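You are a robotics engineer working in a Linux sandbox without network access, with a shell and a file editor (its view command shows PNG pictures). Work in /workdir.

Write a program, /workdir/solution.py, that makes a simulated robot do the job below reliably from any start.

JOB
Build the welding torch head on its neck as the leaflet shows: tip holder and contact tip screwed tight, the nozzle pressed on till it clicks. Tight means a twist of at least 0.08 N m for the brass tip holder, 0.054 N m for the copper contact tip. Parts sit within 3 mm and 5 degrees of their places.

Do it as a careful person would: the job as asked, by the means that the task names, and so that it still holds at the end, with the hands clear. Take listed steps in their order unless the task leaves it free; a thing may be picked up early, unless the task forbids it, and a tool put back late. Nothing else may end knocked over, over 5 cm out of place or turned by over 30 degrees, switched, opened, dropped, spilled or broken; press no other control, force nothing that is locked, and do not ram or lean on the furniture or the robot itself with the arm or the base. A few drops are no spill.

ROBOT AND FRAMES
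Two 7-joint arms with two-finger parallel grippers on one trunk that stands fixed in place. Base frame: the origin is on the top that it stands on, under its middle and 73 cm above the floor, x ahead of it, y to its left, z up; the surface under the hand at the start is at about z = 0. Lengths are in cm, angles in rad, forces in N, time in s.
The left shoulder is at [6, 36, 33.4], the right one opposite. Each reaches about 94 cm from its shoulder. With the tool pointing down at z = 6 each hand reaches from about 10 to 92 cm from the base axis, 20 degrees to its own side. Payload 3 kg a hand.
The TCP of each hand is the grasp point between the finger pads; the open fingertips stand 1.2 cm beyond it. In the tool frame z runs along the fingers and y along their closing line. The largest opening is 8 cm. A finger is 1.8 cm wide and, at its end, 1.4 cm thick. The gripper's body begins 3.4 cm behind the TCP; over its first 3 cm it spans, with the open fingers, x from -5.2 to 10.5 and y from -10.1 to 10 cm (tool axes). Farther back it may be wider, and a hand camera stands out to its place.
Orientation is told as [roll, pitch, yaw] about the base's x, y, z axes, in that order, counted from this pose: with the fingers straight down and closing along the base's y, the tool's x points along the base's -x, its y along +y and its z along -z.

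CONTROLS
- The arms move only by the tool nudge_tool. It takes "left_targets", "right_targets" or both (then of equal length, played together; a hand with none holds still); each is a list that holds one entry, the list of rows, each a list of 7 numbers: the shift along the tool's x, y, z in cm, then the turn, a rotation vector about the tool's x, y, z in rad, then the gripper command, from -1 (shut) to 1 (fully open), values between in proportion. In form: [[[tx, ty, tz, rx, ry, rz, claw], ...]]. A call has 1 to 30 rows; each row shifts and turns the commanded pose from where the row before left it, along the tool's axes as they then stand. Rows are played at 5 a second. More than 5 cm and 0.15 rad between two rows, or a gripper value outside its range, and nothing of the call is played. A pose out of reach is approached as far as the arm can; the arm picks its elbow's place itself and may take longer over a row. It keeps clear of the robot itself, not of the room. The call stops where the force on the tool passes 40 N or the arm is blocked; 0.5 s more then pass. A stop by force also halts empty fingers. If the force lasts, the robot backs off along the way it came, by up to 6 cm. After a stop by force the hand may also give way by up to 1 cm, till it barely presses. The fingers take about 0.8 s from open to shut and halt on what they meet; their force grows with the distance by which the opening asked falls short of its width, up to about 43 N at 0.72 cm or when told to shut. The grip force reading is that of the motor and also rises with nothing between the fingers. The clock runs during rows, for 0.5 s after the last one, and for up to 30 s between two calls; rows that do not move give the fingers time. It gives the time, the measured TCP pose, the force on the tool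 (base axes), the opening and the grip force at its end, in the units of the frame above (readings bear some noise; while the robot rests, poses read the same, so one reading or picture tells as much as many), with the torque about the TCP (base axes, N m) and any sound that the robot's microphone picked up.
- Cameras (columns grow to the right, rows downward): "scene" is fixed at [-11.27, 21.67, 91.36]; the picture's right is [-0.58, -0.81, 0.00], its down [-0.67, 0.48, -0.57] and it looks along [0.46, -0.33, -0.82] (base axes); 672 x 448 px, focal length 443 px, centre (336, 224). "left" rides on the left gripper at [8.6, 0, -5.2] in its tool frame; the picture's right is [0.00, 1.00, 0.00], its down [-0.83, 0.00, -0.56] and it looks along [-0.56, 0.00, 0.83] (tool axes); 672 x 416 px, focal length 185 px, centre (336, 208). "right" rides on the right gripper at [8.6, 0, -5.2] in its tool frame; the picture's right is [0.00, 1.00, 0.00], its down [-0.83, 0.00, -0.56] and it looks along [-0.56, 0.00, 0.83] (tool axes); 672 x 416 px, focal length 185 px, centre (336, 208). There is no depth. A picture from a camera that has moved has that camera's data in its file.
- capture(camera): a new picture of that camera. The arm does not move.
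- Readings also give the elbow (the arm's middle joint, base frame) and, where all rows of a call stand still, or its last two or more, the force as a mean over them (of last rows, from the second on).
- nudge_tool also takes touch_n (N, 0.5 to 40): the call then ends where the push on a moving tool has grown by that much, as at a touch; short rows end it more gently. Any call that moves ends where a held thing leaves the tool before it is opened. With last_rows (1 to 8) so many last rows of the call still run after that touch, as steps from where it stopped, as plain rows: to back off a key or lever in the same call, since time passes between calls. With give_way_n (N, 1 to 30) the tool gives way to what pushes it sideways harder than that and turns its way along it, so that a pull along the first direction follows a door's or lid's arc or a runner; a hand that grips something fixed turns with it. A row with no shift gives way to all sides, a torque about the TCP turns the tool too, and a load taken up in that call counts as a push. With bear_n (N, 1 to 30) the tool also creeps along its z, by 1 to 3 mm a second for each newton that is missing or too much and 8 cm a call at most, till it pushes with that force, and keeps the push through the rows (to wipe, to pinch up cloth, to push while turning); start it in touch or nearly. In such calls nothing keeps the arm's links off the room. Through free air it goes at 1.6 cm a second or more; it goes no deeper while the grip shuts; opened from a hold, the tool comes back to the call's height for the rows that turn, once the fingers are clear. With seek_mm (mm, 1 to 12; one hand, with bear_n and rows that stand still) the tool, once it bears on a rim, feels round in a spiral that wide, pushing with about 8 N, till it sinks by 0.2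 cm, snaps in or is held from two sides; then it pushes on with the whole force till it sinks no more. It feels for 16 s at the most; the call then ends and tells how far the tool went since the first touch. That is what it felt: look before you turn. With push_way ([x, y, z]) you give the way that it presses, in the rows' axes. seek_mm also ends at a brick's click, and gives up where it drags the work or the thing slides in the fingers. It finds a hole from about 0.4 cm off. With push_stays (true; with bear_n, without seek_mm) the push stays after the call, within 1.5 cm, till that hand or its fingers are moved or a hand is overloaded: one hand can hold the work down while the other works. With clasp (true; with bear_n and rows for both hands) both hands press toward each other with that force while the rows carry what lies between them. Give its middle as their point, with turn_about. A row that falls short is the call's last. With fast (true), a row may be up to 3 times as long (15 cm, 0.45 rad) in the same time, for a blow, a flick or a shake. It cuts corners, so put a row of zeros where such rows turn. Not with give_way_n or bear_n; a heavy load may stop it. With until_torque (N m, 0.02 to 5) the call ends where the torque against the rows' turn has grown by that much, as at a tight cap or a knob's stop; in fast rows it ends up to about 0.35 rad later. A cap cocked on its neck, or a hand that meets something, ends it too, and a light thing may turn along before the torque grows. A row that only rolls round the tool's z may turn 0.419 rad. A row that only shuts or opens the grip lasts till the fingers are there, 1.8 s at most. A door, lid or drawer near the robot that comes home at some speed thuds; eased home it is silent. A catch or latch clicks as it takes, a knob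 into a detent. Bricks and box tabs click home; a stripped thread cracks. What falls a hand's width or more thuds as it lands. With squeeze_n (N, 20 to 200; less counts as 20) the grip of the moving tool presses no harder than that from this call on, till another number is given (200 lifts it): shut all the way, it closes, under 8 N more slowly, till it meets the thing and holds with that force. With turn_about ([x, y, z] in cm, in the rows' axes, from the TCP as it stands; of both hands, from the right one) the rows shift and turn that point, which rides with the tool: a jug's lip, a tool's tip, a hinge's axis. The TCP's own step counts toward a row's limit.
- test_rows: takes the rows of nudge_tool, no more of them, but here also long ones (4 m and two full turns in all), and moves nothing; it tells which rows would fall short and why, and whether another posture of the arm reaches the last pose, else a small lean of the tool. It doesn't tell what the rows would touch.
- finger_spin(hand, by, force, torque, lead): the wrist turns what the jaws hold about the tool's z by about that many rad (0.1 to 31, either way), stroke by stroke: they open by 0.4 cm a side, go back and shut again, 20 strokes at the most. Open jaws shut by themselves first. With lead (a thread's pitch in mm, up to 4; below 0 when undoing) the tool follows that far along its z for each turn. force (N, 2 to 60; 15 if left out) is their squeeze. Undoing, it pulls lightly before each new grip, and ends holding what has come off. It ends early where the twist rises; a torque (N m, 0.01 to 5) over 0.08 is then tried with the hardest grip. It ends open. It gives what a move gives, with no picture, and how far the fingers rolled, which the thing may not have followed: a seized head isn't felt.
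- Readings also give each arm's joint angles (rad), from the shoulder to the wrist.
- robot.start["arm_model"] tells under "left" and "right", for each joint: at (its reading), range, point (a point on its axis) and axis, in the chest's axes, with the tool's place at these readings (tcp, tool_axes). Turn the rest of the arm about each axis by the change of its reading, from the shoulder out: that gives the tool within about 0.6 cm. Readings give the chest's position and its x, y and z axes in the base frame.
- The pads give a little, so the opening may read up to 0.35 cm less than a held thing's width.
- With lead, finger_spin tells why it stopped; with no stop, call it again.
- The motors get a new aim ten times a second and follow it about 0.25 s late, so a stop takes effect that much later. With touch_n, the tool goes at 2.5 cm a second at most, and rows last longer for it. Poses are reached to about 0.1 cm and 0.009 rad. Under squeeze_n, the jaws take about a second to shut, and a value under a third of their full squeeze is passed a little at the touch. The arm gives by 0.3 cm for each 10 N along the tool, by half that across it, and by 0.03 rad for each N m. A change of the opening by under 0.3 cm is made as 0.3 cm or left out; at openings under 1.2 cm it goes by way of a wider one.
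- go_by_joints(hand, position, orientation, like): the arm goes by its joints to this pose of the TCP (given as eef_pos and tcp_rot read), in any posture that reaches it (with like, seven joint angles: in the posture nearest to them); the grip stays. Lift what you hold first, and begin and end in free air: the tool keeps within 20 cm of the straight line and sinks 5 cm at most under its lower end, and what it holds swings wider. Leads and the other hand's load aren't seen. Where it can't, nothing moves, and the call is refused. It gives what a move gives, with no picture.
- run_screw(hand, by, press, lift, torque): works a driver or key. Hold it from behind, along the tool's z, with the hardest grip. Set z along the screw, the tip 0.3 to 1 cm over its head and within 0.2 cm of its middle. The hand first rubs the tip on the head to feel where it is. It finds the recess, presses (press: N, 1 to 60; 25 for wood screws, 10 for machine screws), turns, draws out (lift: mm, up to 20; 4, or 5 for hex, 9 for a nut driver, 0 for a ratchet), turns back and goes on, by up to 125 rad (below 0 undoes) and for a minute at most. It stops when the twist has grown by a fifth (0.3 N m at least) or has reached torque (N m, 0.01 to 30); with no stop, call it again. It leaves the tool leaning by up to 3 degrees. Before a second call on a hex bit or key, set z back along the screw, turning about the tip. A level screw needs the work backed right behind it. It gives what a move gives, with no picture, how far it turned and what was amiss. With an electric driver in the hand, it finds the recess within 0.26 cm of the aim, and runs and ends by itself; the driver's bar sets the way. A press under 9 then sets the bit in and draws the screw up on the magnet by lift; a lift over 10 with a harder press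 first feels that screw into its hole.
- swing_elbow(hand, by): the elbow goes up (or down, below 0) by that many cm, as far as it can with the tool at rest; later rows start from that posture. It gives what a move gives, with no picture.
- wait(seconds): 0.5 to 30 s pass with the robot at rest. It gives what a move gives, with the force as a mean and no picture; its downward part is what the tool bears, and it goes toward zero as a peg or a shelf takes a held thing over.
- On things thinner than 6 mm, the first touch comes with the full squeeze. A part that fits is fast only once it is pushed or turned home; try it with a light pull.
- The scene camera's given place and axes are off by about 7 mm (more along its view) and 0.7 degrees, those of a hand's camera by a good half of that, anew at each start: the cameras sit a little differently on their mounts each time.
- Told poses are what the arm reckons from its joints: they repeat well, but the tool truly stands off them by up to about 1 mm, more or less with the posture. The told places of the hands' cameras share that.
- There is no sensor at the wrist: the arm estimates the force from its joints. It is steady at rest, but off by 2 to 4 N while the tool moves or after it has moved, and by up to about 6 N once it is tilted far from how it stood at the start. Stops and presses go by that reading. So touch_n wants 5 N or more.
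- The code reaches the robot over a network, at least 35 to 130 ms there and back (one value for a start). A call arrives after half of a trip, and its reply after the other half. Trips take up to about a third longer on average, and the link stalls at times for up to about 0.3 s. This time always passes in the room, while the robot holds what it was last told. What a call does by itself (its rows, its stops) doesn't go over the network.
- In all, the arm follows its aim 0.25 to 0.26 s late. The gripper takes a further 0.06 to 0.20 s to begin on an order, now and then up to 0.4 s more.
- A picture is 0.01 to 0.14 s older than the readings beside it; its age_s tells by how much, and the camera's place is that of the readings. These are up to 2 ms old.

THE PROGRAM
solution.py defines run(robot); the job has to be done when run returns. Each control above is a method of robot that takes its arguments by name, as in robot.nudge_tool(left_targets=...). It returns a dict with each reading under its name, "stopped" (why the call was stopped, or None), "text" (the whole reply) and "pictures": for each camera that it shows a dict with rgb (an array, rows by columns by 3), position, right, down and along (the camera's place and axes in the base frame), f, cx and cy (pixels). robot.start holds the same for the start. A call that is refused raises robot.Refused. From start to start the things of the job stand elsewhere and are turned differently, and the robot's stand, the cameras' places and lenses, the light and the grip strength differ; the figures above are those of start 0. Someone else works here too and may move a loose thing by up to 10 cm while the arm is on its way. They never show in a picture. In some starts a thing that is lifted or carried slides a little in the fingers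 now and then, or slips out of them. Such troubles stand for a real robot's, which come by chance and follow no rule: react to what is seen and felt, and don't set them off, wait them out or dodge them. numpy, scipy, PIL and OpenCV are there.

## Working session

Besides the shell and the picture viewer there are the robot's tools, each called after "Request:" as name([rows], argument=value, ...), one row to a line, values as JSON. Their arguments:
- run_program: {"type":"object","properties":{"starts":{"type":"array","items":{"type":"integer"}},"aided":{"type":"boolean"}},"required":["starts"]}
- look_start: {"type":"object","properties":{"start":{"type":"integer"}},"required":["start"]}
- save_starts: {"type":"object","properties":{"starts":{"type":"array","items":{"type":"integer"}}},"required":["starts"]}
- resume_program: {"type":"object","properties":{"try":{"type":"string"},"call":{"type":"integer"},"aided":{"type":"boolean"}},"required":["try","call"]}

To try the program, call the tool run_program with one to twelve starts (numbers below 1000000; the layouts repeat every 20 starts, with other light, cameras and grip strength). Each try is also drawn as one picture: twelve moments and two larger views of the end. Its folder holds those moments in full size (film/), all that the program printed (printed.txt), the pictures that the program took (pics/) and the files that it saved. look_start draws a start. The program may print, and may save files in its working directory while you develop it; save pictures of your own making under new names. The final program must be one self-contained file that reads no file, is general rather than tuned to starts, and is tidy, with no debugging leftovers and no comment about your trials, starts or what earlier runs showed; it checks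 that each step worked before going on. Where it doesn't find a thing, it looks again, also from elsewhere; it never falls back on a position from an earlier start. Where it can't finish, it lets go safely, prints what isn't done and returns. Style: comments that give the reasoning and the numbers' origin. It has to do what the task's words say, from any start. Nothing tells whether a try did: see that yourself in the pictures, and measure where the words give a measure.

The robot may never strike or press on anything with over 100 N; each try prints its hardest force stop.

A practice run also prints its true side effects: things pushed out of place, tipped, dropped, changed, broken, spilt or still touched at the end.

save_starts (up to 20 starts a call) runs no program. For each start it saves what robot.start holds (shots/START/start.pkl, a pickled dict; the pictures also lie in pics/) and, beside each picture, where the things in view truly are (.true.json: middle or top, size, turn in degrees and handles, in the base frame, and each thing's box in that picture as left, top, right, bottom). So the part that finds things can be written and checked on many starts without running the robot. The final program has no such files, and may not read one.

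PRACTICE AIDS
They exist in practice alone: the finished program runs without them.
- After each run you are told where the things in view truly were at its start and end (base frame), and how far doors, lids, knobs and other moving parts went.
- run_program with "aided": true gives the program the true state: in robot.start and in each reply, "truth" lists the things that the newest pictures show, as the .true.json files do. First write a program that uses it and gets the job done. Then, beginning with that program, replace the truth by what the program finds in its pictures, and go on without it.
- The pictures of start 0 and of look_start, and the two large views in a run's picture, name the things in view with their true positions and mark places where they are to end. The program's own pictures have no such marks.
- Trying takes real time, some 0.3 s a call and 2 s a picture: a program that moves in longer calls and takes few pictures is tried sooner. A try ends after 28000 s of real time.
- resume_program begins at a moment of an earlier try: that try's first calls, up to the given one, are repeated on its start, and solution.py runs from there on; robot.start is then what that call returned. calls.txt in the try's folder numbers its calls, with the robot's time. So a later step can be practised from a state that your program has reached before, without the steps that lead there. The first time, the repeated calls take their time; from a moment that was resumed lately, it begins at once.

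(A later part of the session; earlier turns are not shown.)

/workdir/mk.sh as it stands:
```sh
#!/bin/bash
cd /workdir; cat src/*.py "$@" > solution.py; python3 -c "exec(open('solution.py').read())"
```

Request:
run_program(starts=[400,401,402,403,404,405,406,407,408,409,410,411])

```text
start 400: the program ran to its end; ended at 1109 s after 565 calls; force stops 0; side effects: none; picture: runs/075_start400/film.png
truly, at the start (base frame, cm): insulator ring middle [27.8, 2.9, 0.6], turned -118.0 degrees; gas diffuser middle [12.9, -3.3, 1.1], turned -131.0 degrees; brass tip holder middle [34.9, -13.9, 0.7], turned 74.0 degrees; copper contact tip middle [39.4, -22.5, 0.5], turned 16.0 degrees; gas nozzle middle [28.4, -23.5, 1.2], turned 87.0 degrees; torch head leaflet middle [55.4, -0.9, 13.3], turned -89.0 degrees; striped capacitor middle [42.0, -36.5, 3.5], turned -90.0 degrees; striped capacitor middle [35.0, -36.5, 3.5], turned 0.0 degrees; board relay middle [35.5, -42.9, 2.1], turned 0.0 degrees; board relay middle [42.5, -42.9, 2.1], turned 0.0 degrees; striped capacitor middle [28.0, -36.5, 3.5], turned -180.0 degrees; ring choke middle [28.0, -42.9, 2.6], turned 0.0 degrees; pink parts pad middle [35.0, -39.5, 0.6], turned -90.0 degrees; power board leaflet middle [62.4, -60.0, 13.3], turned -90.0 degrees; contact tip rack middle [26.0, -14.5, 0.6], turned -90.0 degrees
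truly, at the end (base frame, cm): copper contact tip middle [37.0, -8.0, 11.7], turned -38.0 degrees; gas nozzle middle [37.1, -8.0, 9.5], turned -120.0 degrees; power board leaflet middle [62.4, -60.0, 13.3], turned -90.0 degrees; board relay middle [42.5, -42.9, 2.1], turned 0.0 degrees; striped capacitor middle [42.0, -36.5, 3.5], turned -90.0 degrees; board relay middle [35.5, -42.9, 2.1], turned 0.0 degrees
The torch head is built.

start 401: the program ran to its end; ended at 1336 s after 658 calls; force stops 1, the hardest at 40 N; side effects: none; picture: runs/075_start401/film.png
truly, at the start (base frame, cm): insulator ring middle [15.1, 6.8, 0.6], turned -6.0 degrees; gas diffuser middle [25.4, 4.5, 1.1], turned -72.0 degrees; brass tip holder middle [37.4, -1.3, 0.7], turned 62.0 degrees; copper contact tip middle [16.5, 19.8, 0.5], turned 110.0 degrees; gas nozzle middle [32.3, -17.7, 1.2], turned -12.0 degrees; torch head leaflet middle [54.0, -2.3, 13.3], turned -90.0 degrees; striped capacitor middle [37.0, -31.5, 3.5], turned -90.0 degrees; striped capacitor middle [30.0, -31.5, 3.5], turned 0.0 degrees; board relay middle [37.5, -37.9, 2.1], turned 0.0 degrees; pink parts pad middle [30.0, -34.5, 0.6], turned -90.0 degrees; striped capacitor middle [23.0, -31.5, 3.5], turned -180.0 degrees; board relay middle [30.5, -37.9, 2.1], turned 0.0 degrees; contact tip rack middle [21.0, -9.5, 0.6], turned -90.0 degrees
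truly, at the end (base frame, cm): insulator ring middle [32.0, -3.0, 7.6], turned -50.0 degrees; gas diffuser middle [32.0, -3.0, 9.3], turned -43.0 degrees; brass tip holder middle [32.0, -3.0, 9.5], turned -47.0 degrees; copper contact tip middle [32.0, -3.0, 11.7], turned -21.0 degrees; gas nozzle middle [32.1, -3.0, 9.5], turned -61.0 degrees; power board leaflet middle [57.4, -55.0, 13.3], turned -90.0 degrees
The torch head is built.

start 402: the program ran to its end; ended at 1149 s after 593 calls; force stops 0; side effects: none; picture: runs/075_start402/film.png
truly, at the start (base frame, cm): insulator ring middle [30.5, 1.2, 0.6], turned -146.0 degrees; gas diffuser middle [42.2, -4.6, 1.1], turned 66.0 degrees; brass tip holder middle [41.3, 8.7, 0.7], turned -170.0 degrees; copper contact tip middle [36.4, 4.9, 0.5], turned 145.0 degrees; gas nozzle middle [23.5, 2.0, 1.2], turned -180.0 degrees; torch head leaflet middle [60.4, 2.8, 13.3], turned -87.0 degrees; striped capacitor middle [42.0, -36.5, 3.5], turned -90.0 degrees; board relay middle [42.5, -42.9, 2.1], turned 0.0 degrees
truly, at the end (base frame, cm): copper contact tip middle [37.0, -8.0, 11.7], turned -27.0 degrees; gas nozzle middle [37.1, -8.0, 9.5], turned -163.0 degrees; power board leaflet middle [62.4, -60.0, 13.3], turned -90.0 degrees; board relay middle [42.5, -42.9, 2.1], turned 0.0 degrees; striped capacitor middle [42.0, -36.5, 3.5], turned -90.0 degrees; board relay middle [35.5, -42.9, 2.1], turned 0.0 degrees
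Attempt 1: the gas nozzle slipped out of the fingers.
The torch head is built.

start 403: the program ran to its end; ended at 1106 s after 522 calls; force stops 0; side effects: none; picture: runs/075_start403/film.png
truly, at the start (base frame, cm): insulator ring middle [35.2, -5.9, 0.6], turned 22.0 degrees; gas diffuser middle [27.0, -7.7, 1.1], turned 127.0 degrees; brass tip holder middle [35.0, 24.9, 0.7], turned -82.0 degrees; copper contact tip middle [44.6, 4.2, 0.5], turned 16.0 degrees; gas nozzle middle [19.5, -5.5, 1.2], turned -11.0 degrees; striped capacitor middle [42.0, -21.5, 3.5], turned -90.0 degrees; board relay middle [42.5, -27.9, 2.1], turned 0.0 degrees; striped capacitor middle [35.0, -21.5, 3.5], turned 0.0 degrees; power board leaflet middle [62.4, -45.0, 13.3], turned -90.0 degrees; torch head leaflet middle [60.0, 8.1, 13.3], turned -84.0 degrees; board relay middle [35.5, -27.9, 2.1], turned 0.0 degrees; pink parts pad middle [35.0, -24.5, 0.6], turned -90.0 degrees; striped capacitor middle [28.0, -21.5, 3.5], turned -180.0 degrees; ring choke middle [28.0, -27.9, 2.6], turned 0.0 degrees
truly, at the end (base frame, cm): copper contact tip middle [37.0, 7.0, 11.7], turned 25.0 degrees; gas nozzle middle [37.0, 7.0, 9.5], turned -60.0 degrees; power board leaflet middle [62.4, -45.0, 13.3], turned -90.0 degrees; grey parts pad middle [35.0, -65.5, 1.1], turned -90.0 degrees
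Attempt 1: the tip holder is not where it was seen.
The torch head is built.

start 404: the program ran to its end; ended at 1343 s after 667 calls; force stops 0; side effects: none; picture: runs/075_start404/film.png
truly, at the start (base frame, cm): insulator ring middle [11.8, 14.5, 0.6], turned -139.0 degrees; gas diffuser middle [23.8, 23.0, 1.1], turned -76.0 degrees; brass tip holder middle [20.2, -21.3, 0.7], turned -152.0 degrees; copper contact tip middle [40.9, 5.7, 0.5], turned 39.0 degrees; gas nozzle middle [34.7, 15.1, 1.2], turned -48.0 degrees; torch head leaflet middle [56.0, 1.5, 13.3], turned -90.0 degrees; striped capacitor middle [37.0, -31.5, 3.5], turned -90.0 degrees
truly, at the end (base frame, cm): copper contact tip middle [32.0, -3.0, 11.7], turned -31.0 degrees; gas nozzle middle [32.0, -3.0, 9.5], turned -119.0 degrees; power board leaflet middle [57.4, -55.0, 13.3], turned -90.0 degrees
Attempt 1: the insulator ring is not where it was seen.
Attempt 2: the right arm finds no clear way.
The torch head is built.

start 405: the program ran to its end; ended at 1033 s after 484 calls; force stops 0; side effects: none; picture: runs/075_start405/film.png
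truly, at the start (base frame, cm): insulator ring middle [18.1, 2.1, 0.6], turned 102.0 degrees; gas diffuser middle [31.3, 34.5, 1.1], turned -42.0 degrees; brass tip holder middle [24.6, 20.3, 0.7], turned -61.0 degrees; copper contact tip middle [29.6, 16.7, 0.5], turned 170.0 degrees; gas nozzle middle [18.6, 10.3, 1.2], turned 1.0 degrees; torch head leaflet middle [53.4, 20.9, 13.3], turned -92.0 degrees; striped capacitor middle [42.0, -16.5, 3.5], turned -90.0 degrees; contact tip rack middle [26.0, 5.5, 0.6], turned -90.0 degrees; striped capacitor middle [35.0, -16.5, 3.5], turned 0.0 degrees; board relay middle [42.5, -22.9, 2.1], turned 0.0 degrees; pink parts pad middle [35.0, -19.5, 0.6], turned -90.0 degrees; striped capacitor middle [28.0, -16.5, 3.5], turned 180.0 degrees
truly, at the end (base frame, cm): copper contact tip middle [37.0, 12.0, 11.7], turned -22.0 degrees; gas nozzle middle [37.0, 12.0, 9.5], turned -122.0 degrees; power board leaflet middle [62.4, -40.0, 13.3], turned -90.0 degrees; grey parts pad middle [35.0, -60.5, 1.1], turned -90.0 degrees; fan housing middle [36.0, -80.5, 2.1], turned -90.0 degrees
The torch head is built.

start 406: the program ran to its end; ended at 1250 s after 604 calls; force stops 0; side effects: none; picture: runs/075_start406/film.png
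truly, at the start (base frame, cm): insulator ring middle [18.1, -2.2, 0.6], turned 22.0 degrees; gas diffuser middle [27.9, -10.0, 1.1], turned 56.0 degrees; brass tip holder middle [24.9, 7.8, 0.7], turned -111.0 degrees; copper contact tip middle [24.3, 2.1, 0.5], turned -138.0 degrees; gas nozzle middle [14.2, 7.3, 1.2], turned -34.0 degrees; torch head leaflet middle [52.9, 5.3, 13.3], turned -86.0 degrees; power board leaflet middle [57.4, -55.0, 13.3], turned -90.0 degrees; striped capacitor middle [37.0, -31.5, 3.5], turned -90.0 degrees; board relay middle [37.5, -37.9, 2.1], turned 0.0 degrees; striped capacitor middle [30.0, -31.5, 3.5], turned 0.0 degrees; board relay middle [30.5, -37.9, 2.1], turned 0.0 degrees; pink parts pad middle [30.0, -34.5, 0.6], turned -90.0 degrees
truly, at the end (base frame, cm): copper contact tip middle [32.0, -3.0, 11.7], turned -14.0 degrees; gas nozzle middle [32.1, -3.0, 9.5], turned -118.0 degrees; power board leaflet middle [57.4, -55.0, 13.3], turned -90.0 degrees
Attempt 1: the tip holder slipped out of the fingers.
The torch head is built.

start 407: the program ran to its end; ended at 1208 s after 584 calls; force stops 0; side effects: none; picture: runs/075_start407/film.png
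truly, at the start (base frame, cm): insulator ring middle [26.9, -8.0, 0.6], turned -40.0 degrees; gas diffuser middle [25.9, -13.6, 1.1], turned -10.0 degrees; brass tip holder middle [24.9, 5.7, 0.7], turned -171.0 degrees; copper contact tip middle [40.1, -9.3, 0.5], turned 135.0 degrees; gas nozzle middle [32.9, 10.6, 1.2], turned 45.0 degrees; torch head leaflet middle [57.5, -8.5, 13.3], turned -91.0 degrees; striped capacitor middle [37.0, -36.5, 3.5], turned -90.0 degrees; striped capacitor middle [30.0, -36.5, 3.5], turned 0.0 degrees; board relay middle [37.5, -42.9, 2.1], turned 0.0 degrees; board relay middle [30.5, -42.9, 2.1], turned 0.0 degrees; pink parts pad middle [30.0, -39.5, 0.6], turned -90.0 degrees; striped capacitor middle [23.0, -36.5, 3.5], turned -180.0 degrees; power board leaflet middle [57.4, -60.0, 13.3], turned -90.0 degrees; ring choke middle [23.0, -42.9, 2.6], turned 0.0 degrees
truly, at the end (base frame, cm): copper contact tip middle [32.0, -8.0, 11.7], turned -36.0 degrees; gas nozzle middle [32.0, -8.0, 9.5], turned -122.0 degrees; power board leaflet middle [57.4, -60.0, 13.3], turned -90.0 degrees; board relay middle [37.5, -42.9, 2.1], turned 0.0 degrees
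Attempt 1: the contact tip slipped out of the fingers.
The torch head is built.

start 408: the program ran to its end; ended at 1404 s after 730 calls; force stops 0; side effects: none; picture: runs/075_start408/film.png
truly, at the start (base frame, cm): insulator ring middle [36.9, -5.9, 0.6], turned -106.0 degrees; gas diffuser middle [29.0, -22.3, 1.1], turned 38.0 degrees; brass tip holder middle [33.2, -14.2, 0.7], turned 9.0 degrees; copper contact tip middle [20.8, -24.9, 0.5], turned 144.0 degrees; gas nozzle middle [13.2, 1.7, 1.2], turned 147.0 degrees; torch head leaflet middle [53.0, 1.6, 13.3], turned -93.0 degrees; power board leaflet middle [57.4, -60.0, 13.3], turned -90.0 degrees; board relay middle [37.5, -42.9, 2.1], turned 0.0 degrees; striped capacitor middle [37.0, -36.5, 3.5], turned -90.0 degrees; board relay middle [30.5, -42.9, 2.1], turned 0.0 degrees; striped capacitor middle [30.0, -36.5, 3.5], turned 0.0 degrees; pink parts pad middle [30.0, -39.5, 0.6], turned -90.0 degrees; ring choke middle [23.0, -42.9, 2.6], turned 0.0 degrees; striped capacitor middle [23.0, -36.5, 3.5], turned -180.0 degrees
truly, at the end (base frame, cm): copper contact tip middle [32.0, -8.0, 11.7], turned -54.0 degrees; gas nozzle middle [32.0, -8.0, 9.5], turned -107.0 degrees; power board leaflet middle [57.4, -60.0, 13.3], turned -90.0 degrees; board relay middle [37.5, -42.9, 2.1], turned 0.0 degrees
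Attempt 1: the insulator ring is not where it was seen.
Attempt 1: the contact tip sits badly in the fingers.
The torch head is built.

start 409: the program ran to its end; ended at 1576 s after 756 calls; force stops 0; side effects: none; picture: runs/075_start409/film.png
truly, at the start (base frame, cm): insulator ring middle [37.8, -5.6, 0.6], turned -157.0 degrees; gas diffuser middle [30.3, -15.4, 1.1], turned 36.0 degrees; brass tip holder middle [35.6, -15.9, 0.7], turned 11.0 degrees; copper contact tip middle [27.7, -11.1, 0.9], turned 177.0 degrees; gas nozzle middle [22.6, 0.0, 1.2], turned -77.0 degrees; torch head leaflet middle [54.3, -5.9, 13.3], turned -93.0 degrees; power board leaflet middle [57.4, -60.0, 13.3], turned -90.0 degrees; striped capacitor middle [37.0, -36.5, 3.5], turned -90.0 degrees; board relay middle [37.5, -42.9, 2.1], turned 0.0 degrees; striped capacitor middle [30.0, -36.5, 3.5], turned 0.0 degrees; board relay middle [30.5, -42.9, 2.1], turned 0.0 degrees; pink parts pad middle [30.0, -39.5, 0.6], turned -90.0 degrees; striped capacitor middle [23.0, -36.5, 3.5], turned 180.0 degrees
truly, at the end (base frame, cm): insulator ring middle [32.0, -8.0, 7.6], turned 164.0 degrees; gas diffuser middle [32.0, -8.0, 9.3], turned 173.0 degrees; brass tip holder middle [32.0, -8.0, 9.5], turned -87.0 degrees; copper contact tip middle [32.0, -8.0, 11.7], turned 8.0 degrees; gas nozzle middle [32.0, -8.0, 9.5], turned -66.0 degrees; power board leaflet middle [57.4, -60.0, 13.3], turned -90.0 degrees; board relay middle [37.5, -42.9, 2.1], turned 0.0 degrees
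Attempt 1: the insulator ring is not where it was seen.
Attempt 1: the tip holder slipped out of the fingers.
Attempt 1: the gas diffuser catches on a rim.
The torch head is built.

start 410: the program ran to its end; ended at 1143 s after 573 calls; force stops 0; side effects: none; picture: runs/075_start410/film.png
truly, at the start (base frame, cm): insulator ring middle [34.7, 23.9, 0.6], turned 117.0 degrees; gas diffuser middle [25.8, -3.8, 1.1], turned -11.0 degrees; brass tip holder middle [24.4, 22.4, 0.7], turned -123.0 degrees; copper contact tip middle [40.7, 1.9, 0.5], turned -86.0 degrees; gas nozzle middle [13.8, 19.3, 1.2], turned 30.0 degrees; torch head leaflet middle [57.8, 14.4, 13.3], turned -99.0 degrees; striped capacitor middle [42.0, -16.5, 3.5], turned -90.0 degrees; striped capacitor middle [35.0, -16.5, 3.5], turned 0.0 degrees; board relay middle [42.5, -22.9, 2.1], turned 0.0 degrees
truly, at the end (base frame, cm): copper contact tip middle [37.0, 12.0, 11.7], turned 5.0 degrees; gas nozzle middle [37.1, 12.0, 9.5], turned -118.0 degrees; power board leaflet middle [62.4, -40.0, 13.3], turned -90.0 degrees; grey parts pad middle [35.0, -60.5, 1.1], turned -90.0 degrees; fan housing middle [36.0, -80.5, 2.1], turned -90.0 degrees
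The torch head is built.

start 411: the program ran to its end; ended at 1222 s after 557 calls; force stops 0; side effects: none; picture: runs/075_start411/film.png
truly, at the start (base frame, cm): insulator ring middle [12.5, 6.6, 0.6], turned 67.0 degrees; gas diffuser middle [37.0, -9.6, 1.1], turned -136.0 degrees; brass tip holder middle [42.4, 11.4, 0.7], turned 169.0 degrees; copper contact tip middle [32.5, 21.0, 0.5], turned -84.0 degrees; gas nozzle middle [21.1, 6.8, 1.2], turned 135.0 degrees; torch head leaflet middle [58.7, -6.0, 13.3], turned -92.0 degrees; striped capacitor middle [42.0, -26.5, 3.5], turned -90.0 degrees; striped capacitor middle [35.0, -26.5, 3.5], turned 0.0 degrees; board relay middle [42.5, -32.9, 2.1], turned 0.0 degrees; pink parts pad middle [35.0, -29.5, 0.6], turned -90.0 degrees; board relay middle [35.5, -32.9, 2.1], turned 0.0 degrees
truly, at the end (base frame, cm): copper contact tip middle [37.0, 2.0, 11.7], turned -24.0 degrees; gas nozzle middle [37.0, 1.9, 9.5], turned -119.0 degrees; power board leaflet middle [62.4, -50.0, 13.3], turned -90.0 degrees; grey parts pad middle [35.0, -70.5, 1.1], turned -90.0 degrees
The torch head is built.
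```

View /workdir/runs/075_start409/film.png

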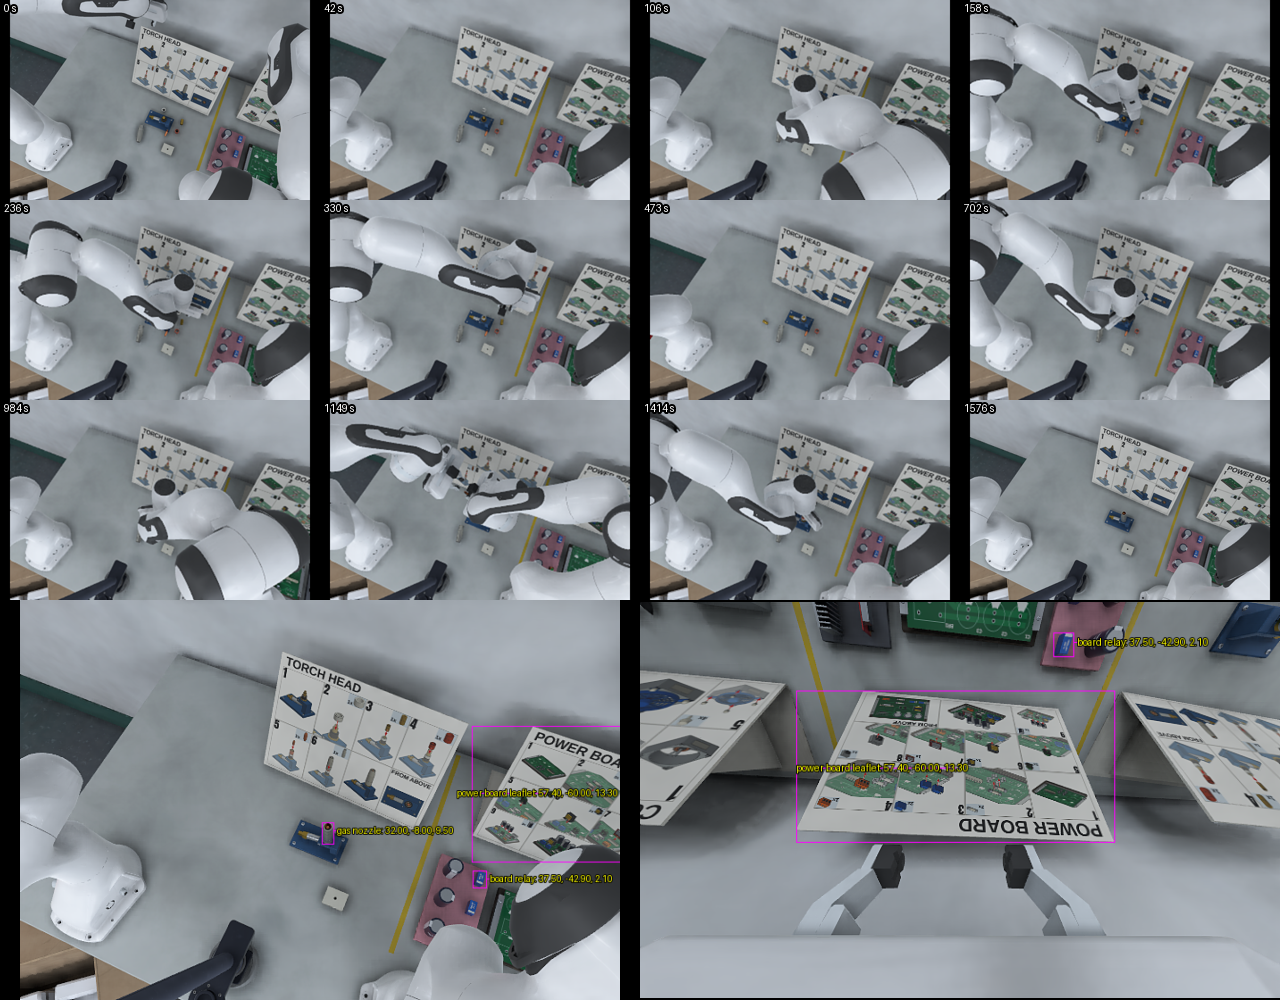

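```bash
cd /workdir; sed -n 183,215p runs/073_start321/log.txt | cut -c1-260; grep -n "passed its limit" -B3 -A3 runs/073_start335/log.txt | cut -c1-260
```

```text
#154 test r eve every row is in reach
  = choose_grasp (, holder@[37.43 -1.39  0.7 ]/[ 0.49  0.87 -0.  ]) -> (right, drag p[37.84 -2.27  2.6 ] rpy[0. 0. 1.] op0.0 c-1.40) 1.9s
#155 nudge r t 257.7 [38.2, -1.8, 21.05] [0.0, 0.002, 2.653] op 7.99 F [1.2, 0.1, 0.2] targets=6 
#156 go_by r t 262.1 [37.84, -2.32, 20.99] [-0.002, 0.001, 0.014] op 7.99 F [0.3, 0.3, 1.0] 
#157 test r eve every row is in reach
#158 nudge r t 265.2 [37.84, -2.27, 6.07] [-0.002, 0.0, 0.014] op 7.99 F [0.5, 0.4, -0.6] targets=12 
#159 nudge r t 268.6 [37.83, -2.27, 6.05] [-0.003, 0.0, 0.014] op 0.0 F [0.5, 0.6, -0.7] targets=1 
#160 capture right ring [32.0, -3.0, 7.6]/0 diffuser [25.4, 4.5, 1.1]/0 holder [37.4, -1.3, 0.7]/90 tip [16.5, 19.8, 0.5]/90 nozzle [32.3, -17.7, 1.2]/90
  = shows (v160, holder@[37.43 -1.39  0.7 ]/[ 0.49  0.87 -0.  ]) -> True 0.0s
  = wide_bore_votes (holder@[37.43 -1.39  0.69]/[ 0.49  0.87 -0.  ], (v136, v144, v152, v160)) -> 0.008 0.0s
  = settle (holder@[37.43 -1.39  0.7 ]/[ 0.49  0.87 -0.  ], (v136, v144, v152, v160)) -> holder@[37.43 -1.39  0.69]/[ 0.49  0.87 -0.  ] 0.1s
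#161 nudge r t 270.1 [37.84, -2.24, 5.61] [-0.003, 0.0, 0.014] op 0.0 F [-0.5, -0.1, -0.7] targets=4 
#162 nudge r t 273.2 [37.81, -2.2, 2.59] [-0.003, 0.0, 0.014] op 0.0 F [0.5, -0.4, -0.9] targets=14 touch_n=7.0 stopped in row 13 (right hand): the force on the tool changed by as mu
#163 nudge r t 275.4 [37.85, -0.48, 2.6] [-0.003, 0.0, 0.016] op 0.0 F [0.4, 0.4, 1.0] targets=24 touch_n=15 stopped in row 9 (right hand): the force on the tool passed its limit 
#164 nudge r t 276.6 [37.85, -0.51, 6.08] [-0.002, 0.0, 0.014] op 0.0 F [-0.2, 0.5, -1.2] targets=3 
>> inspect (, tip holder)
>> survey ()
#165 nudge r t 279.0 [37.86, -0.5, 30.0] [0.0, 0.001, 0.016] op 0.0 F [1.4, 0.4, -0.9] targets=9 
#166 go_by r t 280.4 [19.99, 1.02, 30.02] [0.0, 0.591, 0.0] op 0.0 F [1.7, -0.7, -0.9] 
#167 test r eve every row is in reach
#168 nudge r t 282.7 [19.99, 1.03, 30.02] [0.0, 0.594, 0.0] op 0.0 F [1.9, -0.5, -1.2] targets=8 
#169 nudge r t 284.2 [19.99, 1.03, 30.02] [0.0, 0.594, 0.0] op 7.92 F [1.8, -0.4, -1.1] targets=1 
#170 capture right ring [32.0, -3.0, 7.6]/0 diffuser [25.4, 4.5, 1.1]/0 holder [37.7, -0.1, 0.7]/90 tip [16.5, 19.8, 0.5]/90 nozzle [32.3, -17.7, 1.2]/90
#171 nudge r t 287.1 [37.0, -13.02, 30.02] [0.0, 0.594, 0.0] op 7.92 F [0.1, 0.1, -1.3] targets=11 
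#172 capture right ring [32.0, -3.0, 7.6]/0 diffuser [25.4, 4.5, 1.1]/0 holder [37.7, -0.1, 0.7]/90 tip [16.5, 19.8, 0.5]/90 nozzle [32.3, -17.7, 1.2]/90
#173 nudge r t 289.4 [34.0, -25.04, 30.0] [0.0, 0.002, 0.004] op 7.92 F [1.5, 0.4, -0.2] targets=8 
#174 capture right ring [32.0, -3.0, 7.6]/0 diffuser [25.4, 4.5, 1.1]/0 holder [37.7, -0.1, 0.7]/90 tip [16.5, 19.8, 0.5]/90 nozzle [32.3, -17.7, 1.2]/90
#175 go_by r t 292.0 [41.35, -55.4, 41.85] [-0.005, -0.011, -0.002] op 7.92 F [0.7, 1.3, -0.7] 
#176 go_by r t 294.8 [54.91, -62.12, 37.83] [0.032, 0.056, 0.086] op 7.92 F [0.8, 0.4, -0.5] 
#177 go_by l t 297.5 [41.36, 55.3, 41.84] [0.005, -0.01, 0.002] op 7.96 F [-1.5, -2.3, 0.7] 
#178 go_by l t 300.7 [20.01, -0.98, 29.97] [0.0, 0.592, 0.002] op 7.96 F [-0.6, -2.8, 2.1] 
#179 test l eve every row is in reach
#180 nudge l t 302.9 [20.02, -0.98, 29.96] [-0.002, 0.592, 0.002] op 7.96 F [-0.6, -2.9, 1.9] targets=8 
683-#557 nudge r t 1125.7 [37.06, -8.03, 11.09] [0.002, 0.001, 0.496] op 3.46 F [0.3, -0.7, 0.0] targets=11 touch_n=7.0 
684-#558 nudge r t 1126.9 [37.05, -8.0, 11.09] [0.003, 0.002, 0.497] op 2.46 F [-0.7, 0.0, -0.5] targets=1 squeeze=40 
685-  = grip nozzle@[37.04 -8.03 10.27]/[-0.    0.01  1.  ] held nozzle@[0.01 0.   0.82]/[ 0.  0. -1.]
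686:#559 nudge r t 1128.6 [37.05, -8.0, 10.25] [0.003, 0.002, 0.497] op 2.46 F [-1.4, -2.2, -1.4] targets=9 touch_n=25 stopped in row 7 (right hand): the force on the tool passed its limit  heard: snap
687-#560 nudge r t 1129.6 [37.04, -7.98, 10.23] [0.003, 0.002, 0.497] op 4.06 F [3.5, 0.1, -2.9] targets=1 
688-#561 nudge r t 1130.9 [37.05, -7.94, 16.36] [0.003, 0.002, 0.497] op 4.06 F [-0.1, -1.1, -2.1] targets=4 
689-#562 nudge r t 1131.9 [37.05, -7.94, 16.36] [0.003, 0.002, 0.496] op 5.96 F [-0.1, -1.1, -2.0] targets=1 
```

```bash
cd /workdir; cp -r src src_bak075; ./mk.sh dev/tap.py
```

```text
(no output)
```

Request:
run_program(starts=[412,413,414,415,416,417,418,419,420,423,428,429], aided=true)

```text
start 412: the program ran to its end; ended at 1363 s after 705 calls; force stops 0; side effects: none; picture: runs/076_start412/film.png
truly, at the start (base frame, cm): insulator ring middle [37.2, 12.8, 0.6], turned 124.0 degrees; gas diffuser middle [32.3, -10.4, 1.1], turned -24.0 degrees; brass tip holder middle [23.7, 6.5, 0.7], turned 41.0 degrees; copper contact tip middle [35.4, -3.2, 1.2], turned 108.0 degrees; gas nozzle middle [20.9, 0.0, 1.2], turned 118.0 degrees; torch head leaflet middle [52.9, 2.2, 13.3], turned -96.0 degrees; striped capacitor middle [37.0, -31.5, 3.5], turned -90.0 degrees; striped capacitor middle [30.0, -31.5, 3.5], turned 0.0 degrees; board relay middle [37.5, -37.9, 2.1], turned 0.0 degrees; pink parts pad middle [30.0, -34.5, 0.6], turned -90.0 degrees; board relay middle [30.5, -37.9, 2.1], turned 0.0 degrees; striped capacitor middle [23.0, -31.5, 3.5], turned -180.0 degrees; contact tip rack middle [21.0, -9.5, 0.6], turned -90.0 degrees; power board leaflet middle [57.4, -55.0, 13.3], turned -90.0 degrees
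truly, at the end (base frame, cm): insulator ring middle [32.0, -3.0, 7.6], turned 153.0 degrees; gas diffuser middle [32.0, -3.0, 9.3], turned -145.0 degrees; brass tip holder middle [32.0, -3.0, 9.5], turned 119.0 degrees; copper contact tip middle [32.0, -3.0, 11.7], turned -20.0 degrees; gas nozzle middle [32.0, -3.0, 9.5], turned -51.0 degrees; power board leaflet middle [57.4, -55.0, 13.3], turned -90.0 degrees
Attempt 1: the tip holder slipped out of the fingers.
Attempt 2: the tip holder slipped out of the fingers.
The torch head is built.

start 413: the program ran to its end; ended at 1035 s after 477 calls; force stops 0; side effects: none; picture: runs/076_start413/film.png
truly, at the start (base frame, cm): insulator ring middle [29.7, 11.8, 0.6], turned 169.0 degrees; gas diffuser middle [20.8, 12.1, 1.1], turned -102.0 degrees; brass tip holder middle [24.9, 4.1, 0.7], turned -175.0 degrees; copper contact tip middle [18.8, -13.0, 0.5], turned 82.0 degrees; gas nozzle middle [34.5, -4.6, 1.2], turned -118.0 degrees; torch head leaflet middle [54.4, 15.5, 13.3], turned -98.0 degrees; striped capacitor middle [37.0, -26.5, 3.5], turned -90.0 degrees; striped capacitor middle [30.0, -26.5, 3.5], turned 0.0 degrees; board relay middle [37.5, -32.9, 2.1], turned 0.0 degrees; board relay middle [30.5, -32.9, 2.1], turned 0.0 degrees; pink parts pad middle [30.0, -29.5, 0.6], turned -90.0 degrees; striped capacitor middle [23.0, -26.5, 3.5], turned 180.0 degrees
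truly, at the end (base frame, cm): insulator ring middle [32.0, 2.0, 7.6], turned -88.0 degrees; gas diffuser middle [32.0, 2.0, 9.3], turned -72.0 degrees; brass tip holder middle [32.0, 2.0, 9.5], turned -44.0 degrees; copper contact tip middle [32.0, 2.0, 11.7], turned 33.0 degrees; gas nozzle middle [32.0, 2.0, 9.5], turned -61.0 degrees; power board leaflet middle [57.4, -50.0, 13.3], turned -90.0 degrees
The torch head is built.

start 414: the program ran to its end; ended at 1189 s after 566 calls; force stops 0; side effects: none; picture: runs/076_start414/film.png
truly, at the start (base frame, cm): insulator ring middle [19.0, -8.4, 0.6], turned 4.0 degrees; gas diffuser middle [31.3, -1.7, 1.1], turned -77.0 degrees; brass tip holder middle [43.1, 11.7, 0.7], turned 159.0 degrees; copper contact tip middle [29.1, -14.4, 0.5], turned -145.0 degrees; gas nozzle middle [23.4, 6.1, 1.2], turned -34.0 degrees; power board leaflet middle [62.4, -50.0, 13.3], turned -90.0 degrees; torch head leaflet middle [59.1, 5.5, 13.3], turned -89.0 degrees; striped capacitor middle [42.0, -26.5, 3.5], turned -90.0 degrees; board relay middle [42.5, -32.9, 2.1], turned 0.0 degrees; striped capacitor middle [35.0, -26.5, 3.5], turned 0.0 degrees; pink parts pad middle [35.0, -29.5, 0.6], turned -90.0 degrees
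truly, at the end (base frame, cm): copper contact tip middle [37.0, 2.0, 11.7], turned 19.0 degrees; gas nozzle middle [37.1, 2.0, 9.6], turned -118.0 degrees; power board leaflet middle [62.4, -50.0, 13.3], turned -90.0 degrees; grey parts pad middle [35.0, -70.5, 1.1], turned -90.0 degrees
The torch head is built.

start 415: the program ran to its end; ended at 1212 s after 584 calls; force stops 1, the hardest at 40 N; side effects: none; picture: runs/076_start415/film.png
truly, at the start (base frame, cm): insulator ring middle [23.2, 10.5, 0.6], turned -83.0 degrees; gas diffuser middle [41.9, 8.8, 1.1], turned 106.0 degrees; brass tip holder middle [25.4, -8.3, 0.7], turned 74.0 degrees; copper contact tip middle [20.4, -9.1, 0.5], turned -127.0 degrees; gas nozzle middle [45.2, -13.7, 1.2], turned -62.0 degrees; torch head leaflet middle [61.5, -3.9, 13.3], turned -89.0 degrees; striped capacitor middle [42.0, -36.5, 3.5], turned -90.0 degrees; board relay middle [42.5, -42.9, 2.1], turned 0.0 degrees; striped capacitor middle [35.0, -36.5, 3.5], turned 0.0 degrees; board relay middle [35.5, -42.9, 2.1], turned 0.0 degrees; pink parts pad middle [35.0, -39.5, 0.6], turned -90.0 degrees; striped capacitor middle [28.0, -36.5, 3.5], turned -180.0 degrees; power board leaflet middle [62.4, -60.0, 13.3], turned -90.0 degrees; ring choke middle [28.0, -42.9, 2.6], turned 0.0 degrees; contact tip rack middle [26.0, -14.5, 0.6], turned -90.0 degrees
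truly, at the end (base frame, cm): insulator ring middle [37.0, -8.0, 7.6], turned -54.0 degrees; gas diffuser middle [37.0, -8.0, 9.3], turned 136.0 degrees; brass tip holder middle [37.0, -8.0, 9.5], turned 23.0 degrees; copper contact tip middle [37.0, -8.0, 11.7], turned 36.0 degrees; gas nozzle middle [37.1, -8.1, 9.5], turned -54.0 degrees; power board leaflet middle [62.4, -60.0, 13.3], turned -90.0 degrees; board relay middle [42.5, -42.9, 2.1], turned 0.0 degrees; striped capacitor middle [42.0, -36.5, 3.5], turned -90.0 degrees; board relay middle [35.5, -42.9, 2.1], turned 0.0 degrees
The torch head is built.

start 416: the program ran to its end; ended at 1643 s after 886 calls; force stops 0; side effects: none; picture: runs/076_start416/film.png
truly, at the start (base frame, cm): insulator ring middle [33.3, 12.8, 0.6], turned -171.0 degrees; gas diffuser middle [43.2, -7.1, 1.1], turned 24.0 degrees; brass tip holder middle [43.5, -13.4, 0.7], turned 93.0 degrees; copper contact tip middle [28.8, 5.9, 0.5], turned -26.0 degrees; gas nozzle middle [21.7, 3.0, 1.2], turned -86.0 degrees; striped capacitor middle [42.0, -26.5, 3.5], turned -90.0 degrees; board relay middle [42.5, -32.9, 2.1], turned 0.0 degrees; striped capacitor middle [35.0, -26.5, 3.5], turned 0.0 degrees; torch head leaflet middle [58.2, 3.8, 13.3], turned -91.0 degrees; power board leaflet middle [62.4, -50.0, 13.3], turned -90.0 degrees; board relay middle [35.5, -32.9, 2.1], turned 0.0 degrees; pink parts pad middle [35.0, -29.5, 0.6], turned -90.0 degrees; striped capacitor middle [28.0, -26.5, 3.5], turned -180.0 degrees
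truly, at the end (base frame, cm): copper contact tip middle [37.0, 2.0, 11.7], turned 111.0 degrees; gas nozzle middle [37.1, 2.0, 9.5], turned -115.0 degrees; power board leaflet middle [62.4, -50.0, 13.3], turned -90.0 degrees; grey parts pad middle [35.0, -70.5, 1.1], turned -90.0 degrees
Attempt 1: the insulator ring is not where it was seen.
Attempt 1: the tip holder is not where it was seen.
Attempt 1: the contact tip slipped out of the fingers.
The torch head is built.

start 417: the program ran to its end; ended at 1247 s after 628 calls; force stops 0; side effects: none; picture: runs/076_start417/film.png
truly, at the start (base frame, cm): insulator ring middle [22.0, 6.4, 0.6], turned 18.0 degrees; gas diffuser middle [43.9, -1.4, 1.1], turned 178.0 degrees; brass tip holder middle [27.8, 24.8, 0.7], turned 175.0 degrees; copper contact tip middle [27.5, 8.9, 0.5], turned 120.0 degrees; gas nozzle middle [16.0, -8.3, 1.2], turned 75.0 degrees; torch head leaflet middle [61.1, 3.4, 13.3], turned -87.0 degrees; striped capacitor middle [42.0, -21.5, 3.5], turned -90.0 degrees; board relay middle [42.5, -27.9, 2.1], turned 0.0 degrees; striped capacitor middle [35.0, -21.5, 3.5], turned 0.0 degrees; pink parts pad middle [35.0, -24.5, 0.6], turned -90.0 degrees; power board leaflet middle [62.4, -45.0, 13.3], turned -90.0 degrees; board relay middle [35.5, -27.9, 2.1], turned 0.0 degrees
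truly, at the end (base frame, cm): copper contact tip middle [37.0, 7.0, 11.7], turned -24.0 degrees; gas nozzle middle [37.1, 6.9, 9.5], turned -177.0 degrees; power board leaflet middle [62.4, -45.0, 13.3], turned -90.0 degrees; grey parts pad middle [35.0, -65.5, 1.1], turned -90.0 degrees
Attempt 1: the gas nozzle is not where it was seen.
The torch head is built.

start 418: the program ran to its end; ended at 1257 s after 544 calls; force stops 0; side effects: none; picture: runs/076_start418/film.png
truly, at the start (base frame, cm): insulator ring middle [38.5, 13.7, 0.6], turned -2.0 degrees; gas diffuser middle [39.4, 20.6, 1.1], turned 148.0 degrees; brass tip holder middle [34.9, -4.4, 0.7], turned -113.0 degrees; copper contact tip middle [26.9, 7.1, 0.5], turned 22.0 degrees; gas nozzle middle [18.0, 7.7, 1.2], turned 167.0 degrees; torch head leaflet middle [58.2, -3.6, 13.3], turned -91.0 degrees; striped capacitor middle [42.0, -26.5, 3.5], turned -90.0 degrees; board relay middle [42.5, -32.9, 2.1], turned 0.0 degrees; pink parts pad middle [35.0, -29.5, 0.6], turned -90.0 degrees
truly, at the end (base frame, cm): copper contact tip middle [37.0, 2.0, 11.7], turned -26.0 degrees; gas nozzle middle [37.1, 2.0, 9.5], turned -121.0 degrees; power board leaflet middle [62.4, -50.0, 13.3], turned -90.0 degrees; grey parts pad middle [35.0, -70.5, 1.1], turned -90.0 degrees
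The torch head is built.

start 419: the program ran to its end; ended at 1407 s after 730 calls; force stops 1, the hardest at 40 N; side effects: none; picture: runs/076_start419/film.png
truly, at the start (base frame, cm): insulator ring middle [21.7, 35.7, 0.6], turned 90.0 degrees; gas diffuser middle [30.9, 13.8, 1.1], turned 46.0 degrees; brass tip holder middle [31.6, 6.8, 0.7], turned -180.0 degrees; copper contact tip middle [38.8, -3.2, 0.5], turned 119.0 degrees; gas nozzle middle [12.9, 5.8, 1.2], turned 30.0 degrees; torch head leaflet middle [58.7, 17.1, 13.3], turned -95.0 degrees; striped capacitor middle [42.0, -16.5, 3.5], turned -90.0 degrees; striped capacitor middle [35.0, -16.5, 3.5], turned 0.0 degrees; board relay middle [42.5, -22.9, 2.1], turned 0.0 degrees; contact tip rack middle [26.0, 5.5, 0.6], turned -90.0 degrees
truly, at the end (base frame, cm): copper contact tip middle [37.0, 12.0, 11.7], turned -22.0 degrees; gas nozzle middle [37.0, 11.9, 9.5], turned -119.0 degrees; power board leaflet middle [62.4, -40.0, 13.3], turned -90.0 degrees; grey parts pad middle [35.0, -60.5, 1.1], turned -90.0 degrees; fan housing middle [36.0, -80.5, 2.1], turned -90.0 degrees
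Attempt 1: the tip holder is not where it was seen.
Attempt 1: the right arm finds no clear way.
The torch head is built.

start 420: the program ran to its end; ended at 1060 s after 526 calls; force stops 0; side effects: none; picture: runs/076_start420/film.png
truly, at the start (base frame, cm): insulator ring middle [27.8, 2.9, 0.6], turned -118.0 degrees; gas diffuser middle [12.9, -3.3, 1.1], turned -131.0 degrees; brass tip holder middle [34.9, -13.9, 0.7], turned 74.0 degrees; copper contact tip middle [39.4, -22.5, 0.5], turned 16.0 degrees; gas nozzle middle [28.4, -23.5, 1.2], turned 87.0 degrees; torch head leaflet middle [55.4, -0.9, 13.3], turned -89.0 degrees; board relay middle [42.5, -42.9, 2.1], turned 0.0 degrees; striped capacitor middle [42.0, -36.5, 3.5], turned -90.0 degrees; power board leaflet middle [62.4, -60.0, 13.3], turned -90.0 degrees; board relay middle [35.5, -42.9, 2.1], turned 0.0 degrees; striped capacitor middle [35.0, -36.5, 3.5], turned 0.0 degrees; pink parts pad middle [35.0, -39.5, 0.6], turned -90.0 degrees; ring choke middle [28.0, -42.9, 2.6], turned 0.0 degrees; striped capacitor middle [28.0, -36.5, 3.5], turned -180.0 degrees
truly, at the end (base frame, cm): insulator ring middle [37.0, -8.0, 7.6], turned -147.0 degrees; gas diffuser middle [37.0, -8.0, 9.3], turned 169.0 degrees; brass tip holder middle [37.0, -8.0, 9.5], turned 28.0 degrees; copper contact tip middle [37.0, -8.0, 11.7], turned 33.0 degrees; gas nozzle middle [37.1, -8.0, 9.5], turned -75.0 degrees; power board leaflet middle [62.4, -60.0, 13.3], turned -90.0 degrees; board relay middle [42.5, -42.9, 2.1], turned 0.0 degrees; striped capacitor middle [42.0, -36.5, 3.5], turned -90.0 degrees; board relay middle [35.5, -42.9, 2.1], turned 0.0 degrees
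The torch head is built.

start 423: the program ran to its end; ended at 1121 s after 490 calls; force stops 0; side effects: none; picture: runs/076_start423/film.png
truly, at the start (base frame, cm): insulator ring middle [35.2, -5.9, 0.6], turned 22.0 degrees; gas diffuser middle [27.0, -7.7, 1.1], turned 127.0 degrees; brass tip holder middle [35.0, 24.9, 0.7], turned -82.0 degrees; copper contact tip middle [44.6, 4.2, 0.5], turned 16.0 degrees; gas nozzle middle [19.5, -5.5, 1.2], turned -11.0 degrees; torch head leaflet middle [60.0, 8.1, 13.3], turned -84.0 degrees; striped capacitor middle [42.0, -21.5, 3.5], turned -90.0 degrees; striped capacitor middle [35.0, -21.5, 3.5], turned 0.0 degrees; board relay middle [42.5, -27.9, 2.1], turned 0.0 degrees; board relay middle [35.5, -27.9, 2.1], turned 0.0 degrees; pink parts pad middle [35.0, -24.5, 0.6], turned -90.0 degrees; striped capacitor middle [28.0, -21.5, 3.5], turned -180.0 degrees; power board leaflet middle [62.4, -45.0, 13.3], turned -90.0 degrees
truly, at the end (base frame, cm): copper contact tip middle [37.0, 7.0, 11.7], turned 41.0 degrees; gas nozzle middle [37.0, 7.0, 9.5], turned -61.0 degrees; power board leaflet middle [62.4, -45.0, 13.3], turned -90.0 degrees; grey parts pad middle [35.0, -65.5, 1.1], turned -90.0 degrees
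The torch head is built.

start 428: the program ran to its end; ended at 1374 s after 676 calls; force stops 0; side effects: none; picture: runs/076_start428/film.png
truly, at the start (base frame, cm): insulator ring middle [36.9, -5.9, 0.6], turned -106.0 degrees; gas diffuser middle [29.0, -22.3, 1.1], turned 38.0 degrees; brass tip holder middle [33.2, -14.2, 0.7], turned 9.0 degrees; copper contact tip middle [20.8, -24.9, 0.5], turned 144.0 degrees; gas nozzle middle [13.2, 1.7, 1.2], turned 147.0 degrees; torch head leaflet middle [53.0, 1.5, 13.3], turned -93.0 degrees; striped capacitor middle [37.0, -36.5, 3.5], turned -90.0 degrees; striped capacitor middle [30.0, -36.5, 3.5], turned 0.0 degrees; board relay middle [37.5, -42.9, 2.1], turned 0.0 degrees; board relay middle [30.5, -42.9, 2.1], turned 0.0 degrees; striped capacitor middle [23.0, -36.5, 3.5], turned 180.0 degrees; pink parts pad middle [30.0, -39.5, 0.6], turned -90.0 degrees; ring choke middle [23.0, -42.9, 2.6], turned 0.0 degrees; power board leaflet middle [57.4, -60.0, 13.3], turned -90.0 degrees; contact tip rack middle [21.0, -14.5, 0.6], turned -90.0 degrees
truly, at the end (base frame, cm): copper contact tip middle [32.0, -8.0, 11.7], turned -50.0 degrees; gas nozzle middle [32.0, -8.0, 9.5], turned -118.0 degrees; power board leaflet middle [57.4, -60.0, 13.3], turned -90.0 degrees; board relay middle [37.5, -42.9, 2.1], turned 0.0 degrees
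Attempt 1: the insulator ring is not where it was seen.
The torch head is built.

start 429: the program ran to its end; ended at 1080 s after 520 calls; force stops 0; side effects: none; picture: runs/076_start429/film.png
truly, at the start (base frame, cm): insulator ring middle [37.8, -5.6, 0.6], turned -157.0 degrees; gas diffuser middle [30.3, -15.3, 1.1], turned 36.0 degrees; brass tip holder middle [35.6, -15.8, 0.7], turned 11.0 degrees; copper contact tip middle [27.7, -11.1, 0.9], turned 177.0 degrees; gas nozzle middle [22.6, 0.0, 1.2], turned -77.0 degrees; power board leaflet middle [57.4, -60.0, 13.3], turned -90.0 degrees; torch head leaflet middle [54.3, -5.9, 13.3], turned -93.0 degrees; striped capacitor middle [37.0, -36.5, 3.5], turned -90.0 degrees; board relay middle [37.5, -42.9, 2.1], turned 0.0 degrees; board relay middle [30.5, -42.9, 2.1], turned 0.0 degrees; striped capacitor middle [30.0, -36.5, 3.5], turned 0.0 degrees; pink parts pad middle [30.0, -39.5, 0.6], turned -90.0 degrees; striped capacitor middle [23.0, -36.5, 3.5], turned -180.0 degrees
truly, at the end (base frame, cm): insulator ring middle [32.0, -8.0, 7.6], turned 177.0 degrees; gas diffuser middle [32.0, -8.0, 9.3], turned -66.0 degrees; brass tip holder middle [32.0, -8.0, 9.5], turned 3.0 degrees; copper contact tip middle [32.0, -8.0, 11.7], turned 25.0 degrees; gas nozzle middle [32.0, -8.0, 9.5], turned -61.0 degrees; power board leaflet middle [57.4, -60.0, 13.3], turned -90.0 degrees; board relay middle [37.5, -42.9, 2.1], turned 0.0 degrees
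Attempt 1: the tip holder is not where it was seen.
The torch head is built.
```

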